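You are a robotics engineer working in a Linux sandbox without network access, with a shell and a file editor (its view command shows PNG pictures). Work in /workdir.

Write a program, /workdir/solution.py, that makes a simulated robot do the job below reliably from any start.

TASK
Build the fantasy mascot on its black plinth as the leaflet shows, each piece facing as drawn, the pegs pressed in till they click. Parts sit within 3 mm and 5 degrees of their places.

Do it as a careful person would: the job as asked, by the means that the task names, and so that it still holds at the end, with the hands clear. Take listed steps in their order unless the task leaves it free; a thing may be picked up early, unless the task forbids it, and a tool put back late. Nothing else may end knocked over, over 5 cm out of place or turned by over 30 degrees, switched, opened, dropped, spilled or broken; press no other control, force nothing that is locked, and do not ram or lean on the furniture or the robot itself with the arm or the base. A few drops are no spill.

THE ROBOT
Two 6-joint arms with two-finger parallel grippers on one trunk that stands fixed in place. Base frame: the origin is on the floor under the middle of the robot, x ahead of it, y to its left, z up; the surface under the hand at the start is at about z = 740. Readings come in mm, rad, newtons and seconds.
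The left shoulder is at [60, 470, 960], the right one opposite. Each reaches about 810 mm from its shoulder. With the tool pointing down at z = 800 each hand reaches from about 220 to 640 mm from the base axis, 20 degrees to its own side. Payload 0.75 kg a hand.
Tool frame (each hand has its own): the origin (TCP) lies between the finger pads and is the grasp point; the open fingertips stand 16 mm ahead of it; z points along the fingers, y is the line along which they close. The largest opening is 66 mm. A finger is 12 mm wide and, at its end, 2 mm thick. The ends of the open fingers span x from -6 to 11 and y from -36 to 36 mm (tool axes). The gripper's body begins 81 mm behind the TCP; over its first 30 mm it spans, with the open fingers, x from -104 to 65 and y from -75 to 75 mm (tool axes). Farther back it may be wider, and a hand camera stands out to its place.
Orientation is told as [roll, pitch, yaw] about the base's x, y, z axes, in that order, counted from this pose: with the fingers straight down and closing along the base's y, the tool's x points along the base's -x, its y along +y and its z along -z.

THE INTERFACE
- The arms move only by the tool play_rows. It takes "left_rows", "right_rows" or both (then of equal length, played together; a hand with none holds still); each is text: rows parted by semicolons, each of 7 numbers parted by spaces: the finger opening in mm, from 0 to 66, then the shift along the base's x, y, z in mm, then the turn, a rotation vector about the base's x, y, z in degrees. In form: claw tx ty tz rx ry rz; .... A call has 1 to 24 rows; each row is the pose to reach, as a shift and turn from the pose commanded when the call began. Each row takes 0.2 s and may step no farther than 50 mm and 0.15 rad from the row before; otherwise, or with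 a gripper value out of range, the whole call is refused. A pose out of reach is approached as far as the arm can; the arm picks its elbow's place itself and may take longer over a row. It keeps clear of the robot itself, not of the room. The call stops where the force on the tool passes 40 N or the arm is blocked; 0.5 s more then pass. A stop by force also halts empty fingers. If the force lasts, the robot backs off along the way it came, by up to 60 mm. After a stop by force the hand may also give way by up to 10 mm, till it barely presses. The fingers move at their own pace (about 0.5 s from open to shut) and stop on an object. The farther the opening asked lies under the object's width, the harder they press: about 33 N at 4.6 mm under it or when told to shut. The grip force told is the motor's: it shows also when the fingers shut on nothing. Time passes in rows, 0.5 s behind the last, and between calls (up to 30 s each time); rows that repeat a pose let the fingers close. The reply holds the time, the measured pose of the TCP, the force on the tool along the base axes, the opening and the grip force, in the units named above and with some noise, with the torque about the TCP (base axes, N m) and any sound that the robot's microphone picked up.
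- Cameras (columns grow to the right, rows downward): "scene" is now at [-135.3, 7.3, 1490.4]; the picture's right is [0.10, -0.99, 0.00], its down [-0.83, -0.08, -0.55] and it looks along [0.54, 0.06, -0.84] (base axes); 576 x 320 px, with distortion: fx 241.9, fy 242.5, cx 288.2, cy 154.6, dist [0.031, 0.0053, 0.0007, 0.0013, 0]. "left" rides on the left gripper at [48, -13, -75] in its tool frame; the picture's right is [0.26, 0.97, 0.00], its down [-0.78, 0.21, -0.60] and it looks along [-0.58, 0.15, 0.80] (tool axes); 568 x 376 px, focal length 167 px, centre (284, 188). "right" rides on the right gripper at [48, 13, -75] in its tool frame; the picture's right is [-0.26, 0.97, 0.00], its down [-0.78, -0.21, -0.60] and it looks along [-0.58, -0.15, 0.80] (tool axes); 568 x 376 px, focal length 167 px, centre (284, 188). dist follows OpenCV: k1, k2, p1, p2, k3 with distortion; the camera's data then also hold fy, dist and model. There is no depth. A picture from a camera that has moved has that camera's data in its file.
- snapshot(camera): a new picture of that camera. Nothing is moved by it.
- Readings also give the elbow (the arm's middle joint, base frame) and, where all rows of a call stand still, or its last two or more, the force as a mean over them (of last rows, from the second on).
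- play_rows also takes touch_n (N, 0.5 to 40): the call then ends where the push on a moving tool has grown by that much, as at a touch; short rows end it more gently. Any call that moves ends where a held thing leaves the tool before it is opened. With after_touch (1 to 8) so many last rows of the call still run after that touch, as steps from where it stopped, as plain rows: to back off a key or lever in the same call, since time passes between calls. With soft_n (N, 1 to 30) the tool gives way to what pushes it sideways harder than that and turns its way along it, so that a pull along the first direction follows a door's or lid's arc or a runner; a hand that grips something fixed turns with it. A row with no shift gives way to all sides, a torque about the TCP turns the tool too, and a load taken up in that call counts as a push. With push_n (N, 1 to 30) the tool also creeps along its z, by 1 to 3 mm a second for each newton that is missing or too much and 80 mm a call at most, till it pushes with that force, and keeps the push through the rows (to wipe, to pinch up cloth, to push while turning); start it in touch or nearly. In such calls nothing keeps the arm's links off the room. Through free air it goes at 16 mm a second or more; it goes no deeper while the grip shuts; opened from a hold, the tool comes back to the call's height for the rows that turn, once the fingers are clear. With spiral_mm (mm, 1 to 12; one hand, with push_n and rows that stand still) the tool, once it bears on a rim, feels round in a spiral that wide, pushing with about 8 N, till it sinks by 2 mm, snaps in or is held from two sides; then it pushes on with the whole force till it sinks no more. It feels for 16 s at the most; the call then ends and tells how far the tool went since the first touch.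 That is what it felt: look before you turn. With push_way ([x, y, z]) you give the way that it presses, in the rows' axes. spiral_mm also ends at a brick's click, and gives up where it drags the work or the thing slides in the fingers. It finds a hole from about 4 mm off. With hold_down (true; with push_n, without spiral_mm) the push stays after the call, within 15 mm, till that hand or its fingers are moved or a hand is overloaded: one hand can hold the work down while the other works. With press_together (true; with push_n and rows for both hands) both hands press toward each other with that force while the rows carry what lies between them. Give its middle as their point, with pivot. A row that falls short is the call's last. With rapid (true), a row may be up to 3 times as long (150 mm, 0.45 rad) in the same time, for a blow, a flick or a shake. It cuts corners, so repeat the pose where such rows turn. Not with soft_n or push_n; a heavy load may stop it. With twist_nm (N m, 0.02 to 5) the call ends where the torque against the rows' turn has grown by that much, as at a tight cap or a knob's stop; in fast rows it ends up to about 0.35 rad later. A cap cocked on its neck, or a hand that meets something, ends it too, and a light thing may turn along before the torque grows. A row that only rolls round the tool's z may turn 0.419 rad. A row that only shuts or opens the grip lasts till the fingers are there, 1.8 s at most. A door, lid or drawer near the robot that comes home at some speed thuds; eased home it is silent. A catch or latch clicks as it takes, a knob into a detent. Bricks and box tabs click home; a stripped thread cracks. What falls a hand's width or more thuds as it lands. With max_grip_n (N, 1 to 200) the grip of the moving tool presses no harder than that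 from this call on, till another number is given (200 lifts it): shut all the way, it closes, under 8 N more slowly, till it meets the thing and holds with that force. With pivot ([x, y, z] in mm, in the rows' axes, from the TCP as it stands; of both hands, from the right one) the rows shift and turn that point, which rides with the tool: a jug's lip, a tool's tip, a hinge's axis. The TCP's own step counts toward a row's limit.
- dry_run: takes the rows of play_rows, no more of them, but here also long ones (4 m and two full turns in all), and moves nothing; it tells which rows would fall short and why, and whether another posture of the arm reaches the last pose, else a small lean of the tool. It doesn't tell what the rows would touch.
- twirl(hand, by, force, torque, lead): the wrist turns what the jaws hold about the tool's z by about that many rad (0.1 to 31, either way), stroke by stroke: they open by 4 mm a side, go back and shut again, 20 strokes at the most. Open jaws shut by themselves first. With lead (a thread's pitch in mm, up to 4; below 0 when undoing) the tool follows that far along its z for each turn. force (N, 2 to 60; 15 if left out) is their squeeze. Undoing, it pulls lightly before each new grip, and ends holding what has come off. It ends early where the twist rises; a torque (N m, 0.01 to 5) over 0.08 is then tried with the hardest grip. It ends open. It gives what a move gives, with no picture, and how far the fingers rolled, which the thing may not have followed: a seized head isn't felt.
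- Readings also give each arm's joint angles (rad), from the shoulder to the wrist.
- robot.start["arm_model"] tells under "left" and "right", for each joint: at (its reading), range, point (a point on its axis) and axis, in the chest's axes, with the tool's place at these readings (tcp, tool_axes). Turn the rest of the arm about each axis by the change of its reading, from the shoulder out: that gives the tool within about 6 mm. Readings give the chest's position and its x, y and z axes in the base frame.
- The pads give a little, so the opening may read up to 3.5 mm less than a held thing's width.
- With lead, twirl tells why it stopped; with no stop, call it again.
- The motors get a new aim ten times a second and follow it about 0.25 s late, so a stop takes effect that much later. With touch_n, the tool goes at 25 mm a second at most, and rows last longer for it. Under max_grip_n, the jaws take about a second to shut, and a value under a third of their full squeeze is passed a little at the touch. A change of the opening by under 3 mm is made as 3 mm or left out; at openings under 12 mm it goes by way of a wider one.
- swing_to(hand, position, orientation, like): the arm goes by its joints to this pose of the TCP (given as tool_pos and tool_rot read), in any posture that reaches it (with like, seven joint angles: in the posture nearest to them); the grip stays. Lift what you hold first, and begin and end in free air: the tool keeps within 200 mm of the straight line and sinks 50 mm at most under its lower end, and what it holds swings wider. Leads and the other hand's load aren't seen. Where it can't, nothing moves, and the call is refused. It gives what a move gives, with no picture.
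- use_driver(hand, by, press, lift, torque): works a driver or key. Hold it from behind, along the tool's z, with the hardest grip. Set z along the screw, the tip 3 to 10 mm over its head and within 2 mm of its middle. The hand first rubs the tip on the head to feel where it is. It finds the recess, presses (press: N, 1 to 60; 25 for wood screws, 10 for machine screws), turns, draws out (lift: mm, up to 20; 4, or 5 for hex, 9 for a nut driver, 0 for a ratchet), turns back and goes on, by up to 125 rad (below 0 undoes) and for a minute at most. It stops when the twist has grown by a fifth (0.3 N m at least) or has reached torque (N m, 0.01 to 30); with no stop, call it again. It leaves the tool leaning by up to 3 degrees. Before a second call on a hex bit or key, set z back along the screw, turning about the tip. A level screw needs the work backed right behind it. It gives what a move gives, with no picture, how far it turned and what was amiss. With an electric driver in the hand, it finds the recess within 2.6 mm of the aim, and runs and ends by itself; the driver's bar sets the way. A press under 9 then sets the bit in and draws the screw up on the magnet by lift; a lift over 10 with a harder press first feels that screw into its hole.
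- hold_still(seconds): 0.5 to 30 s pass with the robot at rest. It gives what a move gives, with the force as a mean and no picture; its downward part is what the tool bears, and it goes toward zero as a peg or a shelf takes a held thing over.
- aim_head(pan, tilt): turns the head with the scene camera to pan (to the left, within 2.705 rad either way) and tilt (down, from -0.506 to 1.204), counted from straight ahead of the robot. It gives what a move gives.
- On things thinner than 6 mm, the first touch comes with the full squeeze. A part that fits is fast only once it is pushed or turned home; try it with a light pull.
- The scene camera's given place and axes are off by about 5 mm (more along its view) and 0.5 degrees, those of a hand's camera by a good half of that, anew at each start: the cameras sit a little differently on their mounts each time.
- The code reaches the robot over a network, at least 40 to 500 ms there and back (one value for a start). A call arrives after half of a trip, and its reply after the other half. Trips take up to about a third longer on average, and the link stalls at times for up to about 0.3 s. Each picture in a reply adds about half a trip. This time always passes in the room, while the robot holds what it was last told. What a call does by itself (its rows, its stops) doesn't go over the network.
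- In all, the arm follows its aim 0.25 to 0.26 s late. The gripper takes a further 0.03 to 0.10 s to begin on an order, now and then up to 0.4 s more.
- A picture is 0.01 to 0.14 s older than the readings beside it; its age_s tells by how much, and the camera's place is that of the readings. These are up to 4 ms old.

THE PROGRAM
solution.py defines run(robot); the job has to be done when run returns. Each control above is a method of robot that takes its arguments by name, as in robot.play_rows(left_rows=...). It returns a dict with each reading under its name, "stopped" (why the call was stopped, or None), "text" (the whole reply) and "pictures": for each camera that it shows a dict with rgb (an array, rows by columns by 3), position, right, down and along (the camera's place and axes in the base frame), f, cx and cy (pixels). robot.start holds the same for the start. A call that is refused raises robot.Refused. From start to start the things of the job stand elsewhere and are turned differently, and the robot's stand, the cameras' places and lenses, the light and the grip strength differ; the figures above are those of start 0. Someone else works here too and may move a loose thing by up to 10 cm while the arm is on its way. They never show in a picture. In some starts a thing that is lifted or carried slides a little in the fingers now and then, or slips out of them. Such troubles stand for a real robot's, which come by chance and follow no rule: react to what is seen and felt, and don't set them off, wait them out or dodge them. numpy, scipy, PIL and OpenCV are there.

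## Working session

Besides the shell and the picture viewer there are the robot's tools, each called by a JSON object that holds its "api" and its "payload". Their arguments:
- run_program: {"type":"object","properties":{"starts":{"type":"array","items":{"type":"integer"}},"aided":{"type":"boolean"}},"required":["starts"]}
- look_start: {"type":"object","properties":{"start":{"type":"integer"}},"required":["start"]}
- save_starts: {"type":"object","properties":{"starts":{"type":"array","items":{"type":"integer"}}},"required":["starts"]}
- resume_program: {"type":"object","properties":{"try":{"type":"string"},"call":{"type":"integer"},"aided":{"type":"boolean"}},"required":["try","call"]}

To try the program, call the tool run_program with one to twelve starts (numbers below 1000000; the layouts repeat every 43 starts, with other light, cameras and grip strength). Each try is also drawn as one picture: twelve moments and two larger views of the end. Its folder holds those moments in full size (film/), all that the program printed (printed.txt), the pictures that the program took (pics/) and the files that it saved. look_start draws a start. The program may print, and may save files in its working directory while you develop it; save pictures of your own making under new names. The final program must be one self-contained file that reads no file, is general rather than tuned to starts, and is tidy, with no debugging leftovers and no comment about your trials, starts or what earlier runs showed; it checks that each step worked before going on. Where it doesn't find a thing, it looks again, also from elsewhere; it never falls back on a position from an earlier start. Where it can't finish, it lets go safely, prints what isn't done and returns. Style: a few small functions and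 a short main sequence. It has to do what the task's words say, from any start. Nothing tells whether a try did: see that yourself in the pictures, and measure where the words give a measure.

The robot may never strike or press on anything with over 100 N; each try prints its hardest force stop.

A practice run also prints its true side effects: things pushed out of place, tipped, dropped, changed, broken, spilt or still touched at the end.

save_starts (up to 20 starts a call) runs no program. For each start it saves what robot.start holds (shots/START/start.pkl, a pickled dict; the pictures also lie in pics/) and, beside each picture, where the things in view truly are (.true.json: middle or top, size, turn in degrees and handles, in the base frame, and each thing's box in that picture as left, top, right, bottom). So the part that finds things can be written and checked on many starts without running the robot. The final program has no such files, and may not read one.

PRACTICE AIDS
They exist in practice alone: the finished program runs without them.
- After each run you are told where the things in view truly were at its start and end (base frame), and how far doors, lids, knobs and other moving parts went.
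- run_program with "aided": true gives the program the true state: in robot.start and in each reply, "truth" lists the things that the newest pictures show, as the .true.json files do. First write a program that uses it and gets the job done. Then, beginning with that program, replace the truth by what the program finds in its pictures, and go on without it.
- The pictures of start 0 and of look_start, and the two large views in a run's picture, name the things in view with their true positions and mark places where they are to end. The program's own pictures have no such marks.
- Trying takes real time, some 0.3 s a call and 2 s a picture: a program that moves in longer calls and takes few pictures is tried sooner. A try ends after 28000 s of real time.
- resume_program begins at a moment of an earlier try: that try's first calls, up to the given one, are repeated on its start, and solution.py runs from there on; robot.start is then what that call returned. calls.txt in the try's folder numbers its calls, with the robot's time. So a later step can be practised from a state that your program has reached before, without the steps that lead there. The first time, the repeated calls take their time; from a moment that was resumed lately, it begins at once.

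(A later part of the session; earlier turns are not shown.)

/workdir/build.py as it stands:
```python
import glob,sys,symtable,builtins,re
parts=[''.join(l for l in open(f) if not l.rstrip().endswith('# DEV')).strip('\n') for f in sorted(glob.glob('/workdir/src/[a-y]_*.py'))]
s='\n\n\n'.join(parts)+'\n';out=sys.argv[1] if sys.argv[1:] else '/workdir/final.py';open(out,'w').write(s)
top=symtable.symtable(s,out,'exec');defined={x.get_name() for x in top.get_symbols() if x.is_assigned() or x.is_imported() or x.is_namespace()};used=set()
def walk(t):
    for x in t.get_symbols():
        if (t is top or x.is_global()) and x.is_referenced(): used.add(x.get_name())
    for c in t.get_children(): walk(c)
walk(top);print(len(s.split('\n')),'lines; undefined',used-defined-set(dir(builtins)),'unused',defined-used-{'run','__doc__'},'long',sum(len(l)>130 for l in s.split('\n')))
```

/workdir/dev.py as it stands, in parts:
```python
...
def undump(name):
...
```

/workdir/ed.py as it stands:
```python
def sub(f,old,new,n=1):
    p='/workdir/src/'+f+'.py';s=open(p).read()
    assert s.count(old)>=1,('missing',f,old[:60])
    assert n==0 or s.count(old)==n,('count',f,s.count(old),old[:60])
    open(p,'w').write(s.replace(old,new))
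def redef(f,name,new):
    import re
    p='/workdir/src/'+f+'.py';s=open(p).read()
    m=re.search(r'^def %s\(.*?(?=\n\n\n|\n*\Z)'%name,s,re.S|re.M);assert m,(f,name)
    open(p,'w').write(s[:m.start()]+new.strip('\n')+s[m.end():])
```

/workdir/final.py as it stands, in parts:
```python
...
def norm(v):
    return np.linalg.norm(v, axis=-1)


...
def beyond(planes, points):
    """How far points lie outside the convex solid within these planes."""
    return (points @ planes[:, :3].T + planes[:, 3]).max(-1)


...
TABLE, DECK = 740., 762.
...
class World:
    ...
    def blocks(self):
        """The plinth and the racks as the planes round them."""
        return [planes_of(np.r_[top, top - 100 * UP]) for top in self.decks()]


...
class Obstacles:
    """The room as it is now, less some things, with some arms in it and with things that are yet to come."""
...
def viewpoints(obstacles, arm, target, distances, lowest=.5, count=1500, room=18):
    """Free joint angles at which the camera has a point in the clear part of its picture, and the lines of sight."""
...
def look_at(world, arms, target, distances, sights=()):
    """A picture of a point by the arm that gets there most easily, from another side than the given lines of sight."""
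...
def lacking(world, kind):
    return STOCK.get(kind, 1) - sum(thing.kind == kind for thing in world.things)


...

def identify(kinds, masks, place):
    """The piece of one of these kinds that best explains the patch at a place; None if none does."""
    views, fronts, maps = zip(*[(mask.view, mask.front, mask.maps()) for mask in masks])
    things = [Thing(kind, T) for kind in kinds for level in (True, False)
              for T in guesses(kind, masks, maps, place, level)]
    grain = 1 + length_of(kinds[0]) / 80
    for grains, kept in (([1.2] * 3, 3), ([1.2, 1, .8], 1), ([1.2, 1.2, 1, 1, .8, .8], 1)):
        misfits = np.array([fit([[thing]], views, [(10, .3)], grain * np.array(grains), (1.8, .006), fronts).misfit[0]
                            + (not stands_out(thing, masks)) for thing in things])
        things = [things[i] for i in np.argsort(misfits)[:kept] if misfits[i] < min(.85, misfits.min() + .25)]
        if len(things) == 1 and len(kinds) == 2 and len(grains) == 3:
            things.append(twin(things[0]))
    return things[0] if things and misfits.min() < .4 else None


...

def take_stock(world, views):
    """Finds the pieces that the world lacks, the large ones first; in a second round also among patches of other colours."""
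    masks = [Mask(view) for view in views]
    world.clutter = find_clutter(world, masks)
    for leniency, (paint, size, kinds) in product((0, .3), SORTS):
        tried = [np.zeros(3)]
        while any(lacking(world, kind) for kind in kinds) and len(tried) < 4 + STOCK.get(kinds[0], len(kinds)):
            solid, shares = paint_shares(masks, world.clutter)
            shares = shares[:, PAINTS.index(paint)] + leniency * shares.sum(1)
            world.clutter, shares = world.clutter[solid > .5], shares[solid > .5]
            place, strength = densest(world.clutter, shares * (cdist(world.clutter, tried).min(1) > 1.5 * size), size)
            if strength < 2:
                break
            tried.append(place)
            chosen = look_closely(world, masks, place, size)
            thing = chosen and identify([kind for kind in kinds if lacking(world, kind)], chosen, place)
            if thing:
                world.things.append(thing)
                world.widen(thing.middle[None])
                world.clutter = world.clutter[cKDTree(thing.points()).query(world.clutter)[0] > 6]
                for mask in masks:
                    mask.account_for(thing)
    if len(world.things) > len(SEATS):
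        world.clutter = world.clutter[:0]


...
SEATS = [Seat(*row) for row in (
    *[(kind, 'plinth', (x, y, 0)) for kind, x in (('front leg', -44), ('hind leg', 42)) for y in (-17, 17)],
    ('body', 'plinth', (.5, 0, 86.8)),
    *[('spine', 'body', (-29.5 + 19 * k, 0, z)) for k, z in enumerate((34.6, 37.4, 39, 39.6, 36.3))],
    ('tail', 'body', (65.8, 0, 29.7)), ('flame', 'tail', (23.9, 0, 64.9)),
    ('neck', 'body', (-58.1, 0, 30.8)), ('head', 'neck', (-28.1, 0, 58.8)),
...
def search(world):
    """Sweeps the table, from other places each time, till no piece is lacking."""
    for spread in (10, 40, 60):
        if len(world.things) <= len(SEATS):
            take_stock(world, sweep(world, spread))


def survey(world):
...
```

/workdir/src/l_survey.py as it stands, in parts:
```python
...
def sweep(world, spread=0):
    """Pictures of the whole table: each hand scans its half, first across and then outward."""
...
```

```bash
cd /workdir && sed -n '/^def viewpoints/,$p' src/k_move.py && sed -n '/^def sides_of/,/^$/p' src/*.py && ls runs/052_start245 | head -30 && ./lg 052_start245 0 9999 "red|FOUND" 30 200
```

```text
def viewpoints(obstacles, arm, target, distances, lowest=.5, count=1500, room=18):
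    """Free joint angles at which the camera has a point in the clear part of its picture, and the lines of sight."""
    bearing, height = RANDOM.uniform([-np.pi, np.sin(lowest)], [np.pi, 1], (count, 2)).T
    R = spin(2, bearing) @ spin(1, np.arccos(height)) @ DOWN @ spin(2, RANDOM.uniform(-np.pi, np.pi, count))
    sight = R @ unit(np.array([-.1, .05 * arm.side, 1]))
    eye = target - sight * RANDOM.uniform(*distances, (count, 1))
    q = arm.joints_for(pose(R, eye - R @ arm.lens[:3, 3]))
    keep = np.flatnonzero(slack(q) > .05)
    keep = keep[obstacles.room(arm, q[keep], room + 1) > room]
    return q[keep], sight[keep]


def look_at(world, arms, target, distances, sights=()):
    """A picture of a point by the arm that gets there most easily, from another side than the given lines of sight."""
    options = []
    for arm in arms:
        q, sight = viewpoints(Obstacles(world, [arm.load]), arm, target, distances, .75)
        costs = effort(q, arm.q) + (4 if target[2] < DECK + 3 else -15) * sight[:, 2]
        costs += sum(30 * np.maximum(.6 - norm(sight - old), 0) for old in sights)
        options += [(costs[i] + 3 * np.abs(q[i, 0]), arm, q[i]) for i in np.argsort(costs)[:3]]
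    for _, arm, q in sorted(options, key=lambda option: option[0]):
        with suppress(Trouble):
            make_room(world, arm, q)
            travel(world, arm, q)
            return snapshot(world, arm.name)
def sides_of(corners):
    """The upright planes round level corners."""
    return np.insert(planes_of(corners[:, :2]), 2, 0, 1)

calls.txt
end.pkl
film
film.png
pics
printed.txt
say.txt
site.pkl
solution.py
survey.pkl
[247 46] red 5.6 [123. 136. 148. 212.]
[264 60] red 6.5 [300. 383. 463. 599.]
[279 62] red 2.3 [213. 284. 334. 468.]
[454 70] FOUND 19 [275.191 -402.535 720.722 500.488]
[681 166] red 15.3 [187. 188. 466. 534.]
[688 167] red 2.7 [224. 372. 428. 772.]
[696 168] red 17.6 [199. 284. 292. 523.]
```

```bash
cd /workdir && cat src/g_world.py | sed -n 1,94p && grep -n "^def beyond" -A6 src/*.py && grep -n "^DECK\|^TABLE\|DECK *=" src/*.py && cat mkdev.py
```

```text
# ---------------------------------------------------------------- what is where

TABLE, DECK = 740., 762.
# Sections of a finger: z, x from, x to, y from, y to (y counts from half the opening).
FINGER = np.array([[16, -2, 10, 0, 2], [0, -4.5, 12, 1, 8.5], [-38, -16, 20, 6, 22], [-47, -20, 23, 7, 25.5],
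                   [-57, -22, 25, 7.5, 25.5], [-62, -20, 20, 8, 30], [-75, -20, 20, 8, 30]])
FINGER_Z = np.array([15, 12.5, 9.5, 6, 2, -3, -9, -16, -24, -33, -43, -53, -66])
# The rest of a hand as balls: x, y, z, radius.
PALM = np.array([[0, y, -92, 26] for y in range(-57, 58, 19)] + [[46, y, -90, 22] for y in (-13, 13)]
                + [[-35, 0, -115, 26], [-55, 0, -112, 26], [0, 0, -130, 38], [0, 0, -165, 38], [0, 0, -200, 38]]
                + [[x, y, z, 19] for x in (-68, -88) for y in (-9, 9) for z in (-97, -117)], float)


def finger_section(z):
    return [np.interp(-z, -FINGER[:, 0], column) for column in FINGER.T[1:]]


def finger_balls():
    x0, x1, y0, y1 = finger_section(FINGER_Z)
    r = (y1 - y0) / 2
    return np.vstack([np.c_[x0 + r + (x1 - x0 - 2 * r) * k, y0 + r, FINGER_Z, r] for k in np.linspace(0, 1, 3)])


def hand_balls(opening):
    """Balls that fill a hand, in the tool's frame, for one opening or many."""
    fingers = finger_balls() + np.multiply.outer(opening, [[0, .5, 0, 0]])
    return np.concatenate([fingers, fingers * [1, -1, 1, 1], np.broadcast_to(PALM, np.shape(opening) + PALM.shape)], -2)


def hand_solids(opening):
    """Corners of the convex blocks that a hand hides things behind."""
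    levels = (17, 11, 5, -2, -12, -24, -38, -47, -57, -75)
    sections = []
    for z in levels:
        x0, x1, y0, y1 = finger_section(z)
        rim = (17 - z) / 25
        sections.append(box((x0 - rim, x1 + rim), np.array([y0 - rim / 2, y1 + rim]) + opening / 2, [z]))
    slices = [np.vstack(pair) * [1, side, 1] for pair in zip(sections, sections[1:]) for side in (1, -1)]
    return slices + [box((-22, 22), (-77, 77), (-72, -112)), box((-106, -20), (-28, 28), (-80, -135)),
                     box((-35, 35), (-35, 35), (-112, -220)), box((22, 67), (-30, 30), (-72, -110))]


class Thing:
    def __init__(self, kind, T):
        self.kind, self.T, self.seated = kind, T, False

    def points(self, step=2.):
        return apply(self.T, cloud(self.kind, step)[0])

    @property
    def middle(self):
        points = self.points(4.)
        return (points.min(0) + points.max(0)) / 2


class World:
    """The arms, the pieces with the plinth first, the racks' corners as they are and as they were, and the leaflet."""

    def __init__(self, robot):
        self.robot, self.clicks = robot, 0
        left, right = self.arms = [Arm(self, name) for name in SIDES]
        left.other, right.other = right, left
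        self.things, self.racks, self.berths, self.leaflet, self.clutter = [], [], [], None, np.zeros((0, 3))
        self.greys = {name: [] for name in ('scene', *SIDES)}
        self.extent = np.array([[400., -300], [450, 300]])

    def call(self, control, **arguments):
        """Works one of the robot's controls, and takes note of the readings and the sounds."""
        try:
            reply = getattr(self.robot, control)(**arguments)
        except self.robot.Refused as refusal:
            raise Trouble('a move was refused') from refusal
        self.clicks += str(reply.get('heard')).count('snap')
        for arm in self.arms:
            arm.note(reply)
        return reply

    def widen(self, places):
        """Takes note that the table reaches to these places."""
        places = np.r_[self.extent, places[:, :2]]
        self.extent = np.array([places.min(0), places.max(0)])

    @property
    def plinth(self):
        return self.things[0]

    def decks(self):
        """Corners of the tops of the plinth and of the racks."""
        return self.racks + [apply(thing.T, [[-105, -55, 0], [105, -55, 0], [105, 55, 0], [-105, 55, 0]])
                             for thing in self.things[:1]]

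    def blocks(self):
        """The plinth and the racks as the planes round them."""
        return [planes_of(np.r_[top, top - 100 * UP]) for top in self.decks()]
src/a_geo.py:95:def beyond(planes, points):
src/a_geo.py-96-    """How far points lie outside the convex solid within these planes."""
src/a_geo.py-97-    return (points @ planes[:, :3].T + planes[:, 3]).max(-1)
src/g_world.py:3:TABLE, DECK = 740., 762.
# self-contained development build (with logs) -> solution.py
import glob,sys
s='import glob,pickle,sys,time,os\n'+'\n\n'.join(open(f).read() for f in sorted(glob.glob('/workdir/src/[a-y]_*.py')))
d=open('/workdir/dev.py').read().split('\n',2)[2].replace('try: run(Spy(robot))','try: _run(Spy(robot))')
open('/workdir/solution.py','w').write(s+'\n'+d+'\n_run=run\nrun=%s\n'%(sys.argv[1] if len(sys.argv)>1 else 'full'))
```

```bash
cd /workdir && cat > e.py <<'EOF'
from ed import *
sub('k_move',"""        costs += sum(30 * np.maximum(.6 - norm(sight - old), 0) for old in sights)
""","""        costs += sum(30 * np.maximum(.6 - norm(sight - old), 0) for old in sights)
        rays = target - sight[:, None] * np.arange(6, 40, 4)[:, None]
        costs += sum(20 * (beyond(planes, rays) < 0).mean(1) for planes in world.blocks() if beyond(planes, target) > 0)
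""")
s=open('src/l_survey.py').read()
s+='''

def peer_behind(world):
    """Pictures of the strips of table that the racks hide from the robot's side."""
    places = [place + [15, 0, TABLE + 5 - DECK] for rack in world.racks
              for place in np.linspace(*rack[np.argsort(rack[:, 0])[2:]], 4)]
    return list(filter(None, [look_at(world, world.arms, place, (150, 220)) for place in places]))
'''
open('src/l_survey.py','w').write(s)
sub('s_main',"""    for spread in (10, 40, 60):
        if len(world.things) <= len(SEATS):
            take_stock(world, sweep(world, spread))
""","""    for spread, limit in ((10, .4), (40, .5), (60, .6)):
        if len(world.things) <= len(SEATS):
            take_stock(world, sweep(world, spread) + peer_behind(world), limit)
""")
sub('m_search',"def identify(kinds, masks, place):","def identify(kinds, masks, place, limit):")
sub('m_search',"misfits.min() < .4 else None","misfits.min() < limit else None")
sub('m_search',"def take_stock(world, views):","def take_stock(world, views, limit=.4):")
sub('m_search',"if lacking(world, kind)], chosen, place)","if lacking(world, kind)], chosen, place, limit)")
EOF
python3 e.py && grep -n "identify(" src/*.py *.py | grep -v "^solution\|^final" | head; python3 - <<'EOF'
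import os
os.chdir('/workdir')
exec(open('dev.py').read().split("if __name__")[0])
w,_,_=undump('runs/052_start245/survey.pkl') if isinstance(undump('runs/052_start245/survey.pkl'),tuple) else (undump('runs/052_start245/survey.pkl'),0,0)
print([r.round() for r in w.racks])
for rack in w.racks:
  for place in np.linspace(*rack[np.argsort(rack[:, 0])[2:]], 4):
    target=place+[15,0,TABLE+5-DECK]
    for arm in w.arms:
        q,sight=viewpoints(Obstacles(w),arm,target,(150,220),.75)
        rays = target - sight[:, None] * np.arange(6, 40, 4)[:, None]
        c=sum(20 * (beyond(planes, rays) < 0).mean(1) for planes in w.blocks() if beyond(planes, target) > 0)
        print(target.round(),arm.name,len(q),np.shape(c),(np.array(c)==0).sum())
EOF
```

```text
src/m_search.py:203:def identify(kinds, masks, place, limit):
src/m_search.py:247:            thing = chosen and identify([kind for kind in kinds if lacking(world, kind)], chosen, place, limit)
e.py:24:sub('m_search',"def identify(kinds, masks, place):","def identify(kinds, masks, place, limit):")Traceback (most recent call last):
  File "<stdin>", line 4, in <module>
ValueError: not enough values to unpack (expected 3, got 1)
```

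```bash
cd /workdir && grep -n "def undump" -A8 dev.py; python3 - <<'EOF'
import os
os.chdir('/workdir')
exec(open('dev.py').read().split("if __name__")[0])
w=undump('runs/052_start245/survey.pkl')
while isinstance(w,(tuple,list)): w=w[0]
print([r.round() for r in w.racks])
for rack in w.racks:
  for place in np.linspace(*rack[np.argsort(rack[:, 0])[2:]], 4):
    target=place+[15,0,TABLE+5-DECK]
    for arm in w.arms:
        q,sight=viewpoints(Obstacles(w),arm,target,(150,220),.75)
        rays = target - sight[:, None] * np.arange(6, 40, 4)[:, None]
        c=sum(20 * (beyond(planes, rays) < 0).mean(1) for planes in w.blocks() if beyond(planes, target) > 0)
        print(target.round(),arm.name,len(q),np.shape(c),(np.array(c)==0).sum())
EOF
```

```text
39:def undump(name):
40-    class U(pickle.Unpickler):
41-        def persistent_load(s,n): return {'Sighting':OldS,'Grasps':OldG}.get(n) or globals()[n]
42-    o=U(open(name,'rb')).load();w=o[0]
43-    if not hasattr(w,'extent'):
44-        w.extent=np.array([[400.,-300],[450,300]]);w.widen(np.vstack(w.decks()+[t.middle for t in w.things]));w.clicks=0
45-        for a in w.arms: a.world=w
46-    if not hasattr(w,'berths'): w.berths=list(w.racks)
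47-    for a in w.arms:
[array([[416., 432., 762.],
       [408., 221., 762.],
       [548., 215., 762.],
       [555., 426., 762.]]), array([[ 364., -118.,  762.],
       [ 364., -340.,  762.],
       [ 584., -340.,  762.],
       [ 584., -118.,  762.]])]
[563. 215. 745.] left 631 (631,) 627
[563. 215. 745.] right 0 (0,) 0
[565. 286. 745.] left 690 (690,) 677
[565. 286. 745.] right 0 (0,) 0
[568. 356. 745.] left 729 (729,) 709
[568. 356. 745.] right 0 (0,) 0
[570. 426. 745.] left 654 (654,) 649
[570. 426. 745.] right 0 (0,) 0
[ 600. -340.  745.] left 0 (0,) 0
[ 600. -340.  745.] right 596 (596,) 590
[ 600. -266.  745.] left 0 (0,) 0
[ 600. -266.  745.] right 551 (551,) 536
[ 600. -192.  745.] left 0 (0,) 0
[ 600. -192.  745.] right 468 (468,) 441
[ 600. -118.  745.] left 18 (18,) 18
[ 600. -118.  745.] right 387 (387,) 373
```

```bash
cd /workdir && sed -i 's/place + \[15, 0, TABLE + 5 - DECK\]/place + [6, 0, TABLE + 3 - DECK]/' src/l_survey.py && python3 mkdev.py && python3 build.py && tail -3 solution.py && python3 -c "
import solution, final"
```

```text
3066 lines; undefined set() unused {'_', 'Seat'} long 5

_run=run
run=full
```

{"api": "run_program", "payload": {"starts": [245,300,301,302,303,304]}}

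```text
start 245: the program ran to its end; ended at 2945 s after 1554 calls; force stops 0; side effects: none; picture: runs/053_start245/film.png
truly, at the start (base frame, mm): mascot plinth middle [384.0, 49.0, 751.0], turned -176.0 degrees; mascot body middle [310.0, 303.0, 773.0], turned 102.0 degrees; front leg middle [602.0, 185.0, 749.0], turned -154.0 degrees; front leg middle [328.0, 452.0, 749.0], turned 160.0 degrees; big hind leg middle [575.0, 406.0, 750.0], turned 5.0 degrees; big hind leg middle [572.0, -67.0, 750.0], turned -35.0 degrees; back spine middle [390.0, -145.0, 771.0], turned -90.0 degrees; back spine middle [390.0, -187.0, 771.0], turned 90.0 degrees; back spine middle [391.0, -232.0, 771.0], turned 0.0 degrees; back spine middle [390.0, -277.0, 771.0], turned -90.0 degrees; ruffed neck middle [574.0, 467.0, 757.0], turned 3.0 degrees; curved tail middle [606.0, 257.0, 748.0], turned 15.0 degrees; left wing middle [319.0, -196.0, 755.0], turned -120.0 degrees; right wing middle [717.0, -213.0, 747.0], turned 176.0 degrees; mascot head middle [442.0, 499.0, 761.0], turned -106.0 degrees; tail flame middle [315.0, 162.0, 747.0], turned 164.0 degrees
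truly, at the end (base frame, mm): mascot plinth middle [385.0, 48.0, 751.0], turned -176.0 degrees; mascot body middle [384.0, 49.0, 853.0], turned -176.0 degrees; front leg middle [432.0, 69.0, 791.0], turned -176.0 degrees; ruffed neck middle [447.0, 53.0, 896.0], turned -176.0 degrees; curved tail middle [306.0, 43.0, 907.0], turned -175.0 degrees; left wing middle [387.0, 82.0, 919.0], turned -176.0 degrees; right wing middle [391.0, 16.0, 919.0], turned -175.0 degrees; mascot head middle [470.0, 55.0, 940.0], turned -176.0 degrees; tail flame middle [294.0, 42.0, 966.0], turned -175.0 degrees; left horn middle [473.0, 69.0, 977.0], turned -175.0 degrees; left ear middle [437.0, 73.0, 972.0], turned -174.0 degrees; right horn middle [475.0, 41.0, 977.0], turned -177.0 degrees; right ear middle [439.0, 32.0, 972.0], turned -178.0 degrees; small drying block middle [482.0, 320.0, 751.0], turned -93.0 degrees; large drying block middle [450.0, -233.0, 751.0], turned -92.0 degrees

start 300: the program ran to its end; ended at 2641 s after 1379 calls; force stops 0; side effects: none; picture: runs/053_start300/film.png
truly, at the start (base frame, mm): mascot plinth middle [422.0, -57.0, 751.0], turned -93.0 degrees; mascot body middle [274.0, 38.0, 773.0], turned 87.0 degrees; front leg middle [559.0, -4.0, 749.0], turned -51.0 degrees; front leg middle [563.0, 74.0, 749.0], turned 22.0 degrees; big hind leg middle [518.0, 382.0, 750.0], turned 79.0 degrees; big hind leg middle [325.0, 196.0, 750.0], turned 134.0 degrees; back spine middle [340.0, -245.0, 771.0], turned -90.0 degrees; back spine middle [340.0, -287.0, 771.0], turned 90.0 degrees; back spine middle [341.0, -332.0, 771.0], turned 0.0 degrees; back spine middle [340.0, -377.0, 771.0], turned -90.0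 degrees; back spine middle [340.0, -419.0, 771.0], turned 90.0 degrees; ruffed neck middle [600.0, 191.0, 757.0], turned -35.0 degrees; curved tail middle [485.0, 335.0, 748.0], turned 109.0 degrees; left wing middle [563.0, -491.0, 744.0], turned 79.0 degrees; right wing middle [579.0, -379.0, 747.0], turned 23.0 degrees; mascot head middle [387.0, 387.0, 761.0], turned 75.0 degrees
truly, at the end (base frame, mm): mascot plinth middle [420.0, -60.0, 751.0], turned -94.0 degrees; mascot body middle [420.0, -61.0, 853.0], turned -94.0 degrees; front leg middle [407.0, -11.0, 791.0], turned -96.0 degrees; big hind leg middle [401.0, -99.0, 791.0], turned -96.0 degrees; big hind leg middle [434.0, -101.0, 791.0], turned -92.0 degrees; back spine middle [417.0, -107.0, 892.0], turned -95.0 degrees; ruffed neck middle [424.0, 2.0, 896.0], turned -94.0 degrees; curved tail middle [414.0, -139.0, 907.0], turned -94.0 degrees; left wing middle [387.0, -54.0, 919.0], turned -94.0 degrees; right wing middle [453.0, -59.0, 919.0], turned -94.0 degrees; mascot head middle [426.0, 24.0, 940.0], turned -94.0 degrees; tail flame middle [413.0, -151.0, 966.0], turned -94.0 degrees; left horn middle [413.0, 29.0, 977.0], turned -94.0 degrees; left ear middle [403.0, -6.0, 972.0], turned -93.0 degrees; right horn middle [440.0, 27.0, 977.0], turned -94.0 degrees; right ear middle [444.0, -9.0, 972.0], turned -97.0 degrees

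start 301: the program ran to its end; ended at 2968 s after 1608 calls; force stops 1, the hardest at 43 N; side effects: none; picture: runs/053_start301/film.png
truly, at the start (base frame, mm): mascot plinth middle [465.0, -20.0, 751.0], turned -90.0 degrees; mascot body middle [329.0, 87.0, 773.0], turned 78.0 degrees; front leg middle [600.0, 235.0, 749.0], turned -2.0 degrees; front leg middle [289.0, 241.0, 749.0], turned 121.0 degrees; big hind leg middle [445.0, 363.0, 750.0], turned 91.0 degrees; big hind leg middle [581.0, -99.0, 750.0], turned -99.0 degrees; back spine middle [379.0, -188.0, 771.0], turned -95.0 degrees; back spine middle [376.0, -230.0, 771.0], turned 85.0 degrees; back spine middle [373.0, -275.0, 771.0], turned -5.0 degrees; back spine middle [368.0, -320.0, 771.0], turned -95.0 degrees; back spine middle [364.0, -361.0, 771.0], turned 85.0 degrees; ruffed neck middle [520.0, 482.0, 757.0], turned 104.0 degrees; curved tail middle [594.0, 50.0, 748.0], turned 87.0 degrees; left wing middle [468.0, -438.0, 754.0], turned -52.0 degrees; right wing middle [666.0, -242.0, 747.0], turned 178.0 degrees; mascot head middle [319.0, 326.0, 761.0], turned 117.0 degrees
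truly, at the end (base frame, mm): mascot plinth middle [463.0, -21.0, 751.0], turned -91.0 degrees; mascot body middle [463.0, -22.0, 853.0], turned -91.0 degrees; front leg middle [447.0, 27.0, 791.0], turned -91.0 degrees; big hind leg middle [446.0, -60.0, 791.0], turned -91.0 degrees; big hind leg middle [480.0, -61.0, 791.0], turned -91.0 degrees; back spine middle [463.0, -11.0, 893.0], turned -92.0 degrees; back spine middle [462.0, -68.0, 892.0], turned -92.0 degrees; back spine middle [463.0, 8.0, 891.0], turned -92.0 degrees; ruffed neck middle [464.0, 41.0, 896.0], turned -91.0 degrees; curved tail middle [462.0, -100.0, 907.0], turned -91.0 degrees; left wing middle [430.0, -17.0, 919.0], turned -91.0 degrees; right wing middle [495.0, -18.0, 919.0], turned -92.0 degrees; mascot head middle [464.0, 64.0, 940.0], turned -91.0 degrees; tail flame middle [462.0, -112.0, 966.0], turned -90.0 degrees; left horn middle [450.0, 68.0, 977.0], turned -92.0 degrees; left ear middle [443.0, 33.0, 972.0], turned -91.0 degrees

start 302: the program ran to its end; ended at 3503 s after 1508 calls; force stops 0; side effects: none; picture: runs/053_start302/film.png
truly, at the start (base frame, mm): mascot plinth middle [465.0, 30.0, 751.0], turned -90.0 degrees; mascot body middle [340.0, 197.0, 773.0], turned -91.0 degrees; front leg middle [656.0, 377.0, 749.0], turned -98.0 degrees; front leg middle [436.0, 433.0, 749.0], turned 158.0 degrees; big hind leg middle [561.0, 148.0, 750.0], turned -73.0 degrees; big hind leg middle [401.0, 496.0, 750.0], turned -152.0 degrees; back spine middle [390.0, -145.0, 771.0], turned -90.0 degrees; back spine middle [390.0, -187.0, 771.0], turned 90.0 degrees; back spine middle [391.0, -232.0, 771.0], turned 0.0 degrees; back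 spine middle [390.0, -277.0, 771.0], turned -90.0 degrees; back spine middle [390.0, -319.0, 771.0], turned 90.0 degrees; ruffed neck middle [554.0, 459.0, 757.0], turned -152.0 degrees; curved tail middle [666.0, 308.0, 748.0], turned 146.0 degrees; left wing middle [604.0, -135.0, 757.0], turned 90.0 degrees; right wing middle [645.0, -304.0, 747.0], turned 151.0 degrees; mascot head middle [337.0, 457.0, 761.0], turned -87.0 degrees
truly, at the end (base frame, mm): mascot plinth middle [465.0, 30.0, 751.0], turned -89.0 degrees; mascot body middle [464.0, 30.0, 853.0], turned -89.0 degrees; front leg middle [447.0, 78.0, 791.0], turned -90.0 degrees; front leg middle [481.0, 78.0, 791.0], turned -91.0 degrees; big hind leg middle [448.0, -9.0, 791.0], turned -90.0 degrees; ruffed neck middle [464.0, 93.0, 896.0], turned -90.0 degrees; curved tail middle [465.0, -49.0, 907.0], turned -90.0 degrees; left wing middle [431.0, 34.0, 919.0], turned -89.0 degrees; right wing middle [498.0, 35.0, 919.0], turned -88.0 degrees; mascot head middle [464.0, 115.0, 940.0], turned -90.0 degrees; tail flame middle [465.0, -61.0, 966.0], turned -90.0 degrees; left horn middle [450.0, 119.0, 977.0], turned -88.0 degrees; right horn middle [478.0, 119.0, 977.0], turned -90.0 degrees; right ear middle [484.0, 84.0, 972.0], turned -90.0 degrees; small drying block middle [505.0, 285.0, 751.0], turned -90.0 degrees; large drying block middle [470.0, -234.0, 751.0], turned -90.0 degrees

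start 303: the program did not end by itself; ended at 924 s after 492 calls; force stops 0; side effects: mz body is still touched; picture: runs/053_start303/film.png
truly, at the start (base frame, mm): mascot plinth middle [412.0, -34.0, 751.0], turned -90.0 degrees; mascot body middle [296.0, 195.0, 773.0], turned -94.0 degrees; front leg middle [548.0, 127.0, 749.0], turned -72.0 degrees; front leg middle [292.0, 31.0, 749.0], turned 63.0 degrees; big hind leg middle [540.0, 52.0, 750.0], turned -66.0 degrees; big hind leg middle [561.0, -25.0, 750.0], turned 73.0 degrees; back spine middle [318.0, -193.0, 771.0], turned -102.0 degrees; back spine middle [309.0, -233.0, 771.0], turned 78.0 degrees; back spine middle [301.0, -278.0, 771.0], turned -12.0 degrees; back spine middle [291.0, -322.0, 771.0], turned -102.0 degrees; back spine middle [282.0, -362.0, 771.0], turned 78.0 degrees; ruffed neck middle [614.0, 309.0, 757.0], turned -31.0 degrees; curved tail middle [508.0, 420.0, 748.0], turned 66.0 degrees; left wing middle [343.0, -426.0, 744.0], turned 64.0 degrees; right wing middle [544.0, -116.0, 747.0], turned 178.0 degrees; mascot head middle [272.0, 330.0, 761.0], turned 5.0 degrees
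truly, at the end (base frame, mm): mascot plinth middle [410.0, -29.0, 751.0], turned -90.0 degrees; mascot body middle [406.0, -27.0, 880.0], turned -90.0 degrees; front leg middle [427.0, 19.0, 791.0], turned -90.0 degrees; front leg middle [393.0, 19.0, 791.0], turned -90.0 degrees; big hind leg middle [393.0, -69.0, 791.0], turned -90.0 degrees; big hind leg middle [427.0, -69.0, 791.0], turned -90.0 degrees; back spine middle [318.0, -193.0, 771.0], turned -102.0 degrees; back spine middle [309.0, -233.0, 771.0], turned 78.0 degrees; back spine middle [291.0, -322.0, 771.0], turned -102.0 degrees; back spine middle [282.0, -362.0, 771.0], turned 78.0 degrees; ruffed neck middle [614.0, 309.0, 757.0], turned -31.0 degrees; curved tail middle [508.0, 420.0, 748.0], turned 66.0 degrees; left wing middle [343.0, -426.0, 744.0], turned 64.0 degrees; right wing middle [544.0, -116.0, 747.0], turned 178.0 degrees; mascot head middle [272.0, 330.0, 761.0], turned 5.0 degrees; tail flame middle [269.0, -78.0, 747.0], turned 103.0 degrees

start 304: the program ran to its end; ended at 3046 s after 1576 calls; force stops 0; side effects: none; picture: runs/053_start304/film.png
truly, at the start (base frame, mm): mascot plinth middle [415.0, 80.0, 751.0], turned -90.0 degrees; mascot body middle [310.0, 296.0, 773.0], turned -88.0 degrees; front leg middle [534.0, 184.0, 749.0], turned -172.0 degrees; front leg middle [500.0, 519.0, 749.0], turned -80.0 degrees; big hind leg middle [597.0, 383.0, 750.0], turned -67.0 degrees; big hind leg middle [343.0, 408.0, 750.0], turned 139.0 degrees; back spine middle [340.0, -95.0, 771.0], turned -90.0 degrees; back spine middle [340.0, -137.0, 771.0], turned 90.0 degrees; back spine middle [341.0, -182.0, 771.0], turned 0.0 degrees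; back spine middle [340.0, -227.0, 771.0], turned -90.0 degrees; back spine middle [340.0, -269.0, 771.0], turned 90.0 degrees; ruffed neck middle [560.0, 245.0, 757.0], turned 95.0 degrees; curved tail middle [542.0, 492.0, 748.0], turned -86.0 degrees; left wing middle [641.0, -206.0, 744.0], turned -129.0 degrees; right wing middle [533.0, 102.0, 747.0], turned 14.0 degrees; mascot head middle [290.0, 449.0, 761.0], turned -65.0 degrees
truly, at the end (base frame, mm): mascot plinth middle [412.0, 80.0, 751.0], turned -90.0 degrees; mascot body middle [412.0, 79.0, 853.0], turned -90.0 degrees; front leg middle [396.0, 128.0, 791.0], turned -93.0 degrees; front leg middle [429.0, 128.0, 791.0], turned -89.0 degrees; big hind leg middle [395.0, 41.0, 791.0], turned -90.0 degrees; big hind leg middle [429.0, 40.0, 791.0], turned -90.0 degrees; back spine middle [412.0, 52.0, 896.0], turned -94.0 degrees; back spine middle [412.0, 109.0, 891.0], turned -90.0 degrees; back spine middle [412.0, 90.0, 893.0], turned -87.0 degrees; back spine middle [412.0, 71.0, 895.0], turned -91.0 degrees; back spine middle [412.0, 33.0, 892.0], turned -92.0 degrees; ruffed neck middle [412.0, 142.0, 896.0], turned -91.0 degrees; curved tail middle [412.0, 1.0, 907.0], turned -89.0 degrees; left wing middle [379.0, 84.0, 919.0], turned -90.0 degrees; right wing middle [445.0, 83.0, 919.0], turned -91.0 degrees; mascot head middle [412.0, 164.0, 940.0], turned -91.0 degrees
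```

```bash
cd /workdir && for s in 245 300 301 302 303 304; do echo "== $s"; cat runs/053_start$s/printed.txt | tail -5 | cut -c1-300; ./lg 053_start$s 0 9999 "TROUBLE|FOUND|CUT|GAVE|ASTRAY" 20 170; done; tail -5 runs/053_start303/say.txt | cut -c1-250; tail -3 runs/053_start303/calls.txt | cut -c1-250
```

```text
== 245
[315 50] FOUND 20 [275.11 -402.641 720.248 499.846] RSS ['545584', '431252']
[1142 317] TROUBLE 624 the hind leg is not in its seat ['fill']
[1292 359] TROUBLE 695 the spine is not where it was ['fill', 'place', 'fetch', 'pick', 'come_to_loose']
[1327 372] TROUBLE 706 the spine is not where it was ['fill', 'place', 'fetch', 'pick', 'come_to_loose']
[1447 416] TROUBLE 756 the spine is not where it was ['fill', 'place', 'fetch', 'pick', 'come_to_loose']
[1561 442] TROUBLE 805 the spine is not where it was ['fill', 'place', 'fetch', 'pick', 'come_to_loose']
[1997 511] TROUBLE 1040 the fingers missed the flame ['fill', 'place', 'fetch', 'pick', 'take_hold']
[2649 617] TROUBLE 1401 the left wing is not where it was ['fill', 'place', 'fetch', 'pick', 'come_to_loose']
[2710 637] TROUBLE 1427 a pose is out of reach ['fill', 'place', 'bring', 'hand_over', 'take_hold', 'steer', 'glide', 'straight']
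== 300
[259 42] FOUND 20 [274.187 -497.301 596.346 385.968] RSS ['477984', '436088']
[807 133] TROUBLE 493 the body is not where it was ['fill', 'place', 'fetch', 'pick', 'come_to_loose']
[1578 296] TROUBLE 854 the fingers missed the flame ['fill', 'place', 'bring', 'hand_over', 'take_hold']
[1656 306] TROUBLE 894 the fingers missed the neck ['fill', 'place', 'fetch', 'pick', 'take_hold']
[1697 310] TROUBLE 914 the fingers missed the neck ['fill', 'place', 'fetch', 'pick', 'take_hold']
[1988 361] TROUBLE 1071 a pose is out of reach ['fill', 'place', 'release', 'let_go', 'glide', 'straight']
== 301
[259 43] FOUND 20 [281.171 -439.744 665.043 487.185] RSS ['457508', '433356']
[769 165] TROUBLE 435 the fingers missed the hind leg ['fill', 'place', 'fetch', 'pick', 'take_hold']
[1226 267] CUT ['stopped in row 3 (right hand): the force on the tool passed its limit at 43 N (the readings are from after the stop); the commanded pose is now the measu
[1228 267] TROUBLE 673 the arm was stopped ['fill', 'place', 'fetch', 'pick', 'draw_out', 'glide', 'follow']
[1507 315] TROUBLE 842 the spine is not where it was ['fill', 'place', 'fetch', 'pick', 'come_to_loose']
[1625 335] TROUBLE 904 the fingers missed the tail ['fill', 'place', 'fetch', 'pick', 'take_hold']
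[1662 341] TROUBLE 924 the fingers missed the tail ['fill', 'place', 'fetch', 'pick', 'take_hold']
[1721 398] TROUBLE 941 the fingers missed the tail ['fill', 'place', 'fetch', 'set_aside', 'pick', 'take_hold']
[1923 472] CUT ['stopped in row 1 (left hand): the held thing left the tool; the commanded pose is now the measured one']
[1926 472] TROUBLE 1047 the flame has slid to the end of the fingers ['fill', 'place', 'bring', 'hand_over', 'fit_load', 'check_hold']
[2704 594] TROUBLE 1511 there is no free way ['fill', 'place', 'fetch', 'pick', 'come_to_loose', 'come_to', 'travel', 'free_way']
== 302
[340 40] FOUND 20 [282.173 -355.684 665.957 492.892] RSS ['454488', '441348']
[1021 146] TROUBLE 478 the fingers missed the front leg ['fill', 'press_again', 'press_anew', 'take_hold']
[1282 197] TROUBLE 581 the spine is not where it was ['fill', 'place', 'fetch', 'pick', 'come_to_loose']
[1315 206] TROUBLE 592 the spine is not where it was ['fill', 'place', 'fetch', 'pick', 'come_to_loose']
[1366 233] TROUBLE 603 the spine is not where it was ['fill', 'place', 'fetch', 'pick', 'come_to_loose']
[2597 390] CUT ['stopped in row 5 (left hand): the held thing left the tool; the commanded pose is now the measured one']
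[2600 390] TROUBLE 1140 the head slipped out of the fingers ['fill', 'place', 'fetch', 'pick', 'glide', 'follow']
[2736 444] TROUBLE 1191 the fingers missed the right horn ['fill', 'place', 'fetch', 'pick', 'take_hold']
[3426 583] TROUBLE 1476 there is no free way ['fill', 'press_again', 'press_anew', 'come_to', 'travel', 'free_way']
== 303
[297 45] FOUND 20 [249.056 -436.19 613.75 418.845] RSS ['487096', '411824']
[734 227] TROUBLE 393 the front leg is not where it was ['fill', 'press_again', 'press_anew', 'sight_seated']
== 304
[239 40] FOUND 20 [230.898 -325.268 636.937 523.755] RSS ['456296', '401116']
[1543 406] CUT ['stopped in row 20 (right hand): the held thing left the tool; the commanded pose is now the measured one']
[1544 406] TROUBLE 775 the spine slipped out of the fingers ['fill', 'place', 'fetch', 'pick', 'draw_out', 'glide', 'follow']
[2307 514] TROUBLE 1220 a pose is out of reach ['fill', 'place', 'insert', 'lower_in', 'line_up', 'steer', 'glide', 'straight']
[2332 520] TROUBLE 1229 no grasp can seat the left horn ['fill', 'place', 'bring']
[2342 524] TROUBLE 1232 no grasp can seat the left horn ['fill', 'place', 'bring']
[2544 546] TROUBLE 1349 no grasp can seat the right ear ['fill', 'place', 'bring']
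[2677 566] TROUBLE 1421 the fingers missed the left wing ['fill', 'place', 'fetch', 'pick', 'take_hold']
[2719 573] TROUBLE 1442 the fingers missed the left wing ['fill', 'place', 'fetch', 'pick', 'take_hold']
[2905 647] TROUBLE 1516 there is no free way ['fill', 'place', 'fetch', 'pick', 'come_to_loose', 'come_to', 'travel', 'free_way']
[888 247]   shut body 57.6 [57.955]
[890 250]   match body [0.198] [36954.] [-0.   0.3  0. ] mm [ 0.1 -0.4  0. ] deg
[890 250]   stay 1.230184058072878
[897 256]   watch 118 3.6 [ 0.86 -0.29 -0.42]
[911 263]   watch 103 3.9 [ 0.7   0.44 -0.56]
490 911.5 s snapshot
491 923.8 s play_rows
492 924.0 s snapshot
```

```bash
cd /workdir && dmesg 2>/dev/null | tail -5 | cut -c1-250; cat /sys/fs/cgroup/memory.events /sys/fs/cgroup/memory.max /sys/fs/cgroup/memory.peak 2>/dev/null; free -m; df -h /workdir /tmp | cat; for s in 245 300 301 302 303 304; do echo "== $s"; grep -o "RSS.*" runs/053_start$s/say.txt | tr '\n' ' ' | sed "s/RSS//g;s/'//g" | cut -c1-600; echo; ls -la --time-style=full-iso runs/053_start$s/say.txt | cut -c30-80; done
```

```text
               total        used        free      shared  buff/cache   available
Mem:            3984         341        3676          13         181        3643
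Swap:              0           0           0
Filesystem      Size  Used Avail Use% Mounted on
/dev/vda        252G   13G   69G  16% /
/dev/vda        252G   13G   69G  16% /
== 245
 [545584, 431252]  [736452, 434488]  [736452, 437808]  [807224, 414392]  [807224, 415908]  [807224, 416412]  [807224, 416412]  [807224, 416424]  [807224, 416424]  [1616116, 567140]  [1616116, 472860]  [1616116, 400552]  [1616116, 466372]  [1616116, 466372]  [1616116, 561004]  [1616116, 561004]  [1616116, 581656]  [1616116, 581656]  [1616116, 358116]  [1616116, 551036]  [1616116, 551036]  [1616116, 525352]  [1616116, 424840]  [1616116, 480760]  [1616116, 398268]  [1616116, 398268]  [1616116, 465208]  [1616116, 486696]  [1616116, 627632] 

6 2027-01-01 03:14:47.859700190 +0000 runs/053_star
== 300
 [477984, 436088]  [813316, 441488]  [813316, 385164]  [813316, 420184]  [813316, 420184]  [813316, 413652]  [813316, 428256]  [960364, 564372]  [960364, 388160]  [960364, 500916]  [1577588, 636892]  [1577588, 636892]  [1577588, 636892]  [1577588, 529480]  [1577588, 347748]  [1577588, 535152]  [1577588, 543884]  [1577588, 487304]  [1577588, 347676]  [1577588, 404780]  [1577588, 358432]  [1587024, 573024]  [1587024, 520900]  [1587024, 403428] 

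1 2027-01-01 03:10:26.013025193 +0000 runs/053_star
== 301
 [457508, 433356]  [531112, 436864]  [531112, 385124]  [531112, 413664]  [531112, 407132]  [531112, 421740]  [531112, 421740]  [590824, 421752]  [1641892, 585312]  [1641892, 468316]  [1641892, 468636]  [1641892, 468636]  [1641892, 545932]  [1641892, 469396]  [1641892, 563744]  [1641892, 495052]  [1641892, 526340]  [1641892, 526340]  [1641892, 391936]  [1641892, 470288]  [1641892, 369300]  [1641892, 432124]  [1641892, 342576]  [1641892, 372768]  [1641892, 402868]  [1641892, 410036]  [1641892, 528208]  [1641892, 482608] 

3 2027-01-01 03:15:44.697549144 +0000 runs/053_star
== 302
 [454488, 441348]  [799368, 395620]  [799368, 392128]  [799368, 392128]  [799368, 419148]  [799368, 419148]  [799368, 408656]  [799368, 408668]  [799368, 390216]  [1623820, 576484]  [1623820, 585508]  [1623820, 585356]  [1623820, 585356]  [1623820, 585356]  [1623820, 585356]  [1623820, 509624]  [1623820, 585284]  [1623820, 585284]  [1623820, 585284]  [1623820, 638596]  [1623820, 367396]  [1623820, 526632]  [1623820, 550140]  [1623820, 397944]  [1623820, 397944]  [1623820, 404340]  [1623820, 404340]  [1663792, 629236]  [1663792, 598932]  [1663792, 598932]  [1663792, 396976] 

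1 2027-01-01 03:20:50.783319643 +0000 runs/053_star
== 303
 [487096, 411824]  [553588, 439356]  [553588, 439356]  [553588, 441936]  [553588, 441936]  [553588, 441948]  [553588, 441948]  [553588, 441948] 

5 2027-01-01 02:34:56.536367833 +0000 runs/053_star
== 304
 [456296, 401116]  [791384, 378584]  [791384, 411544]  [791384, 411544]  [791384, 411544]  [791384, 408276]  [1645164, 556704]  [1645164, 488596]  [1645164, 516248]  [1645164, 516248]  [1645164, 516248]  [1645164, 348360]  [1645164, 456176]  [1645164, 557680]  [1645164, 557680]  [1645164, 559368]  [1645164, 559368]  [1645164, 334492]  [1645164, 339492]  [1645164, 558464]  [1645164, 558464]  [1645164, 328004]  [1645164, 368156]  [1645164, 328208]  [1645164, 382288]  [1645164, 382288]  [1645164, 354812]  [1645164, 530984] 

5 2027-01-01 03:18:18.635775429 +0000 runs/053_star
```

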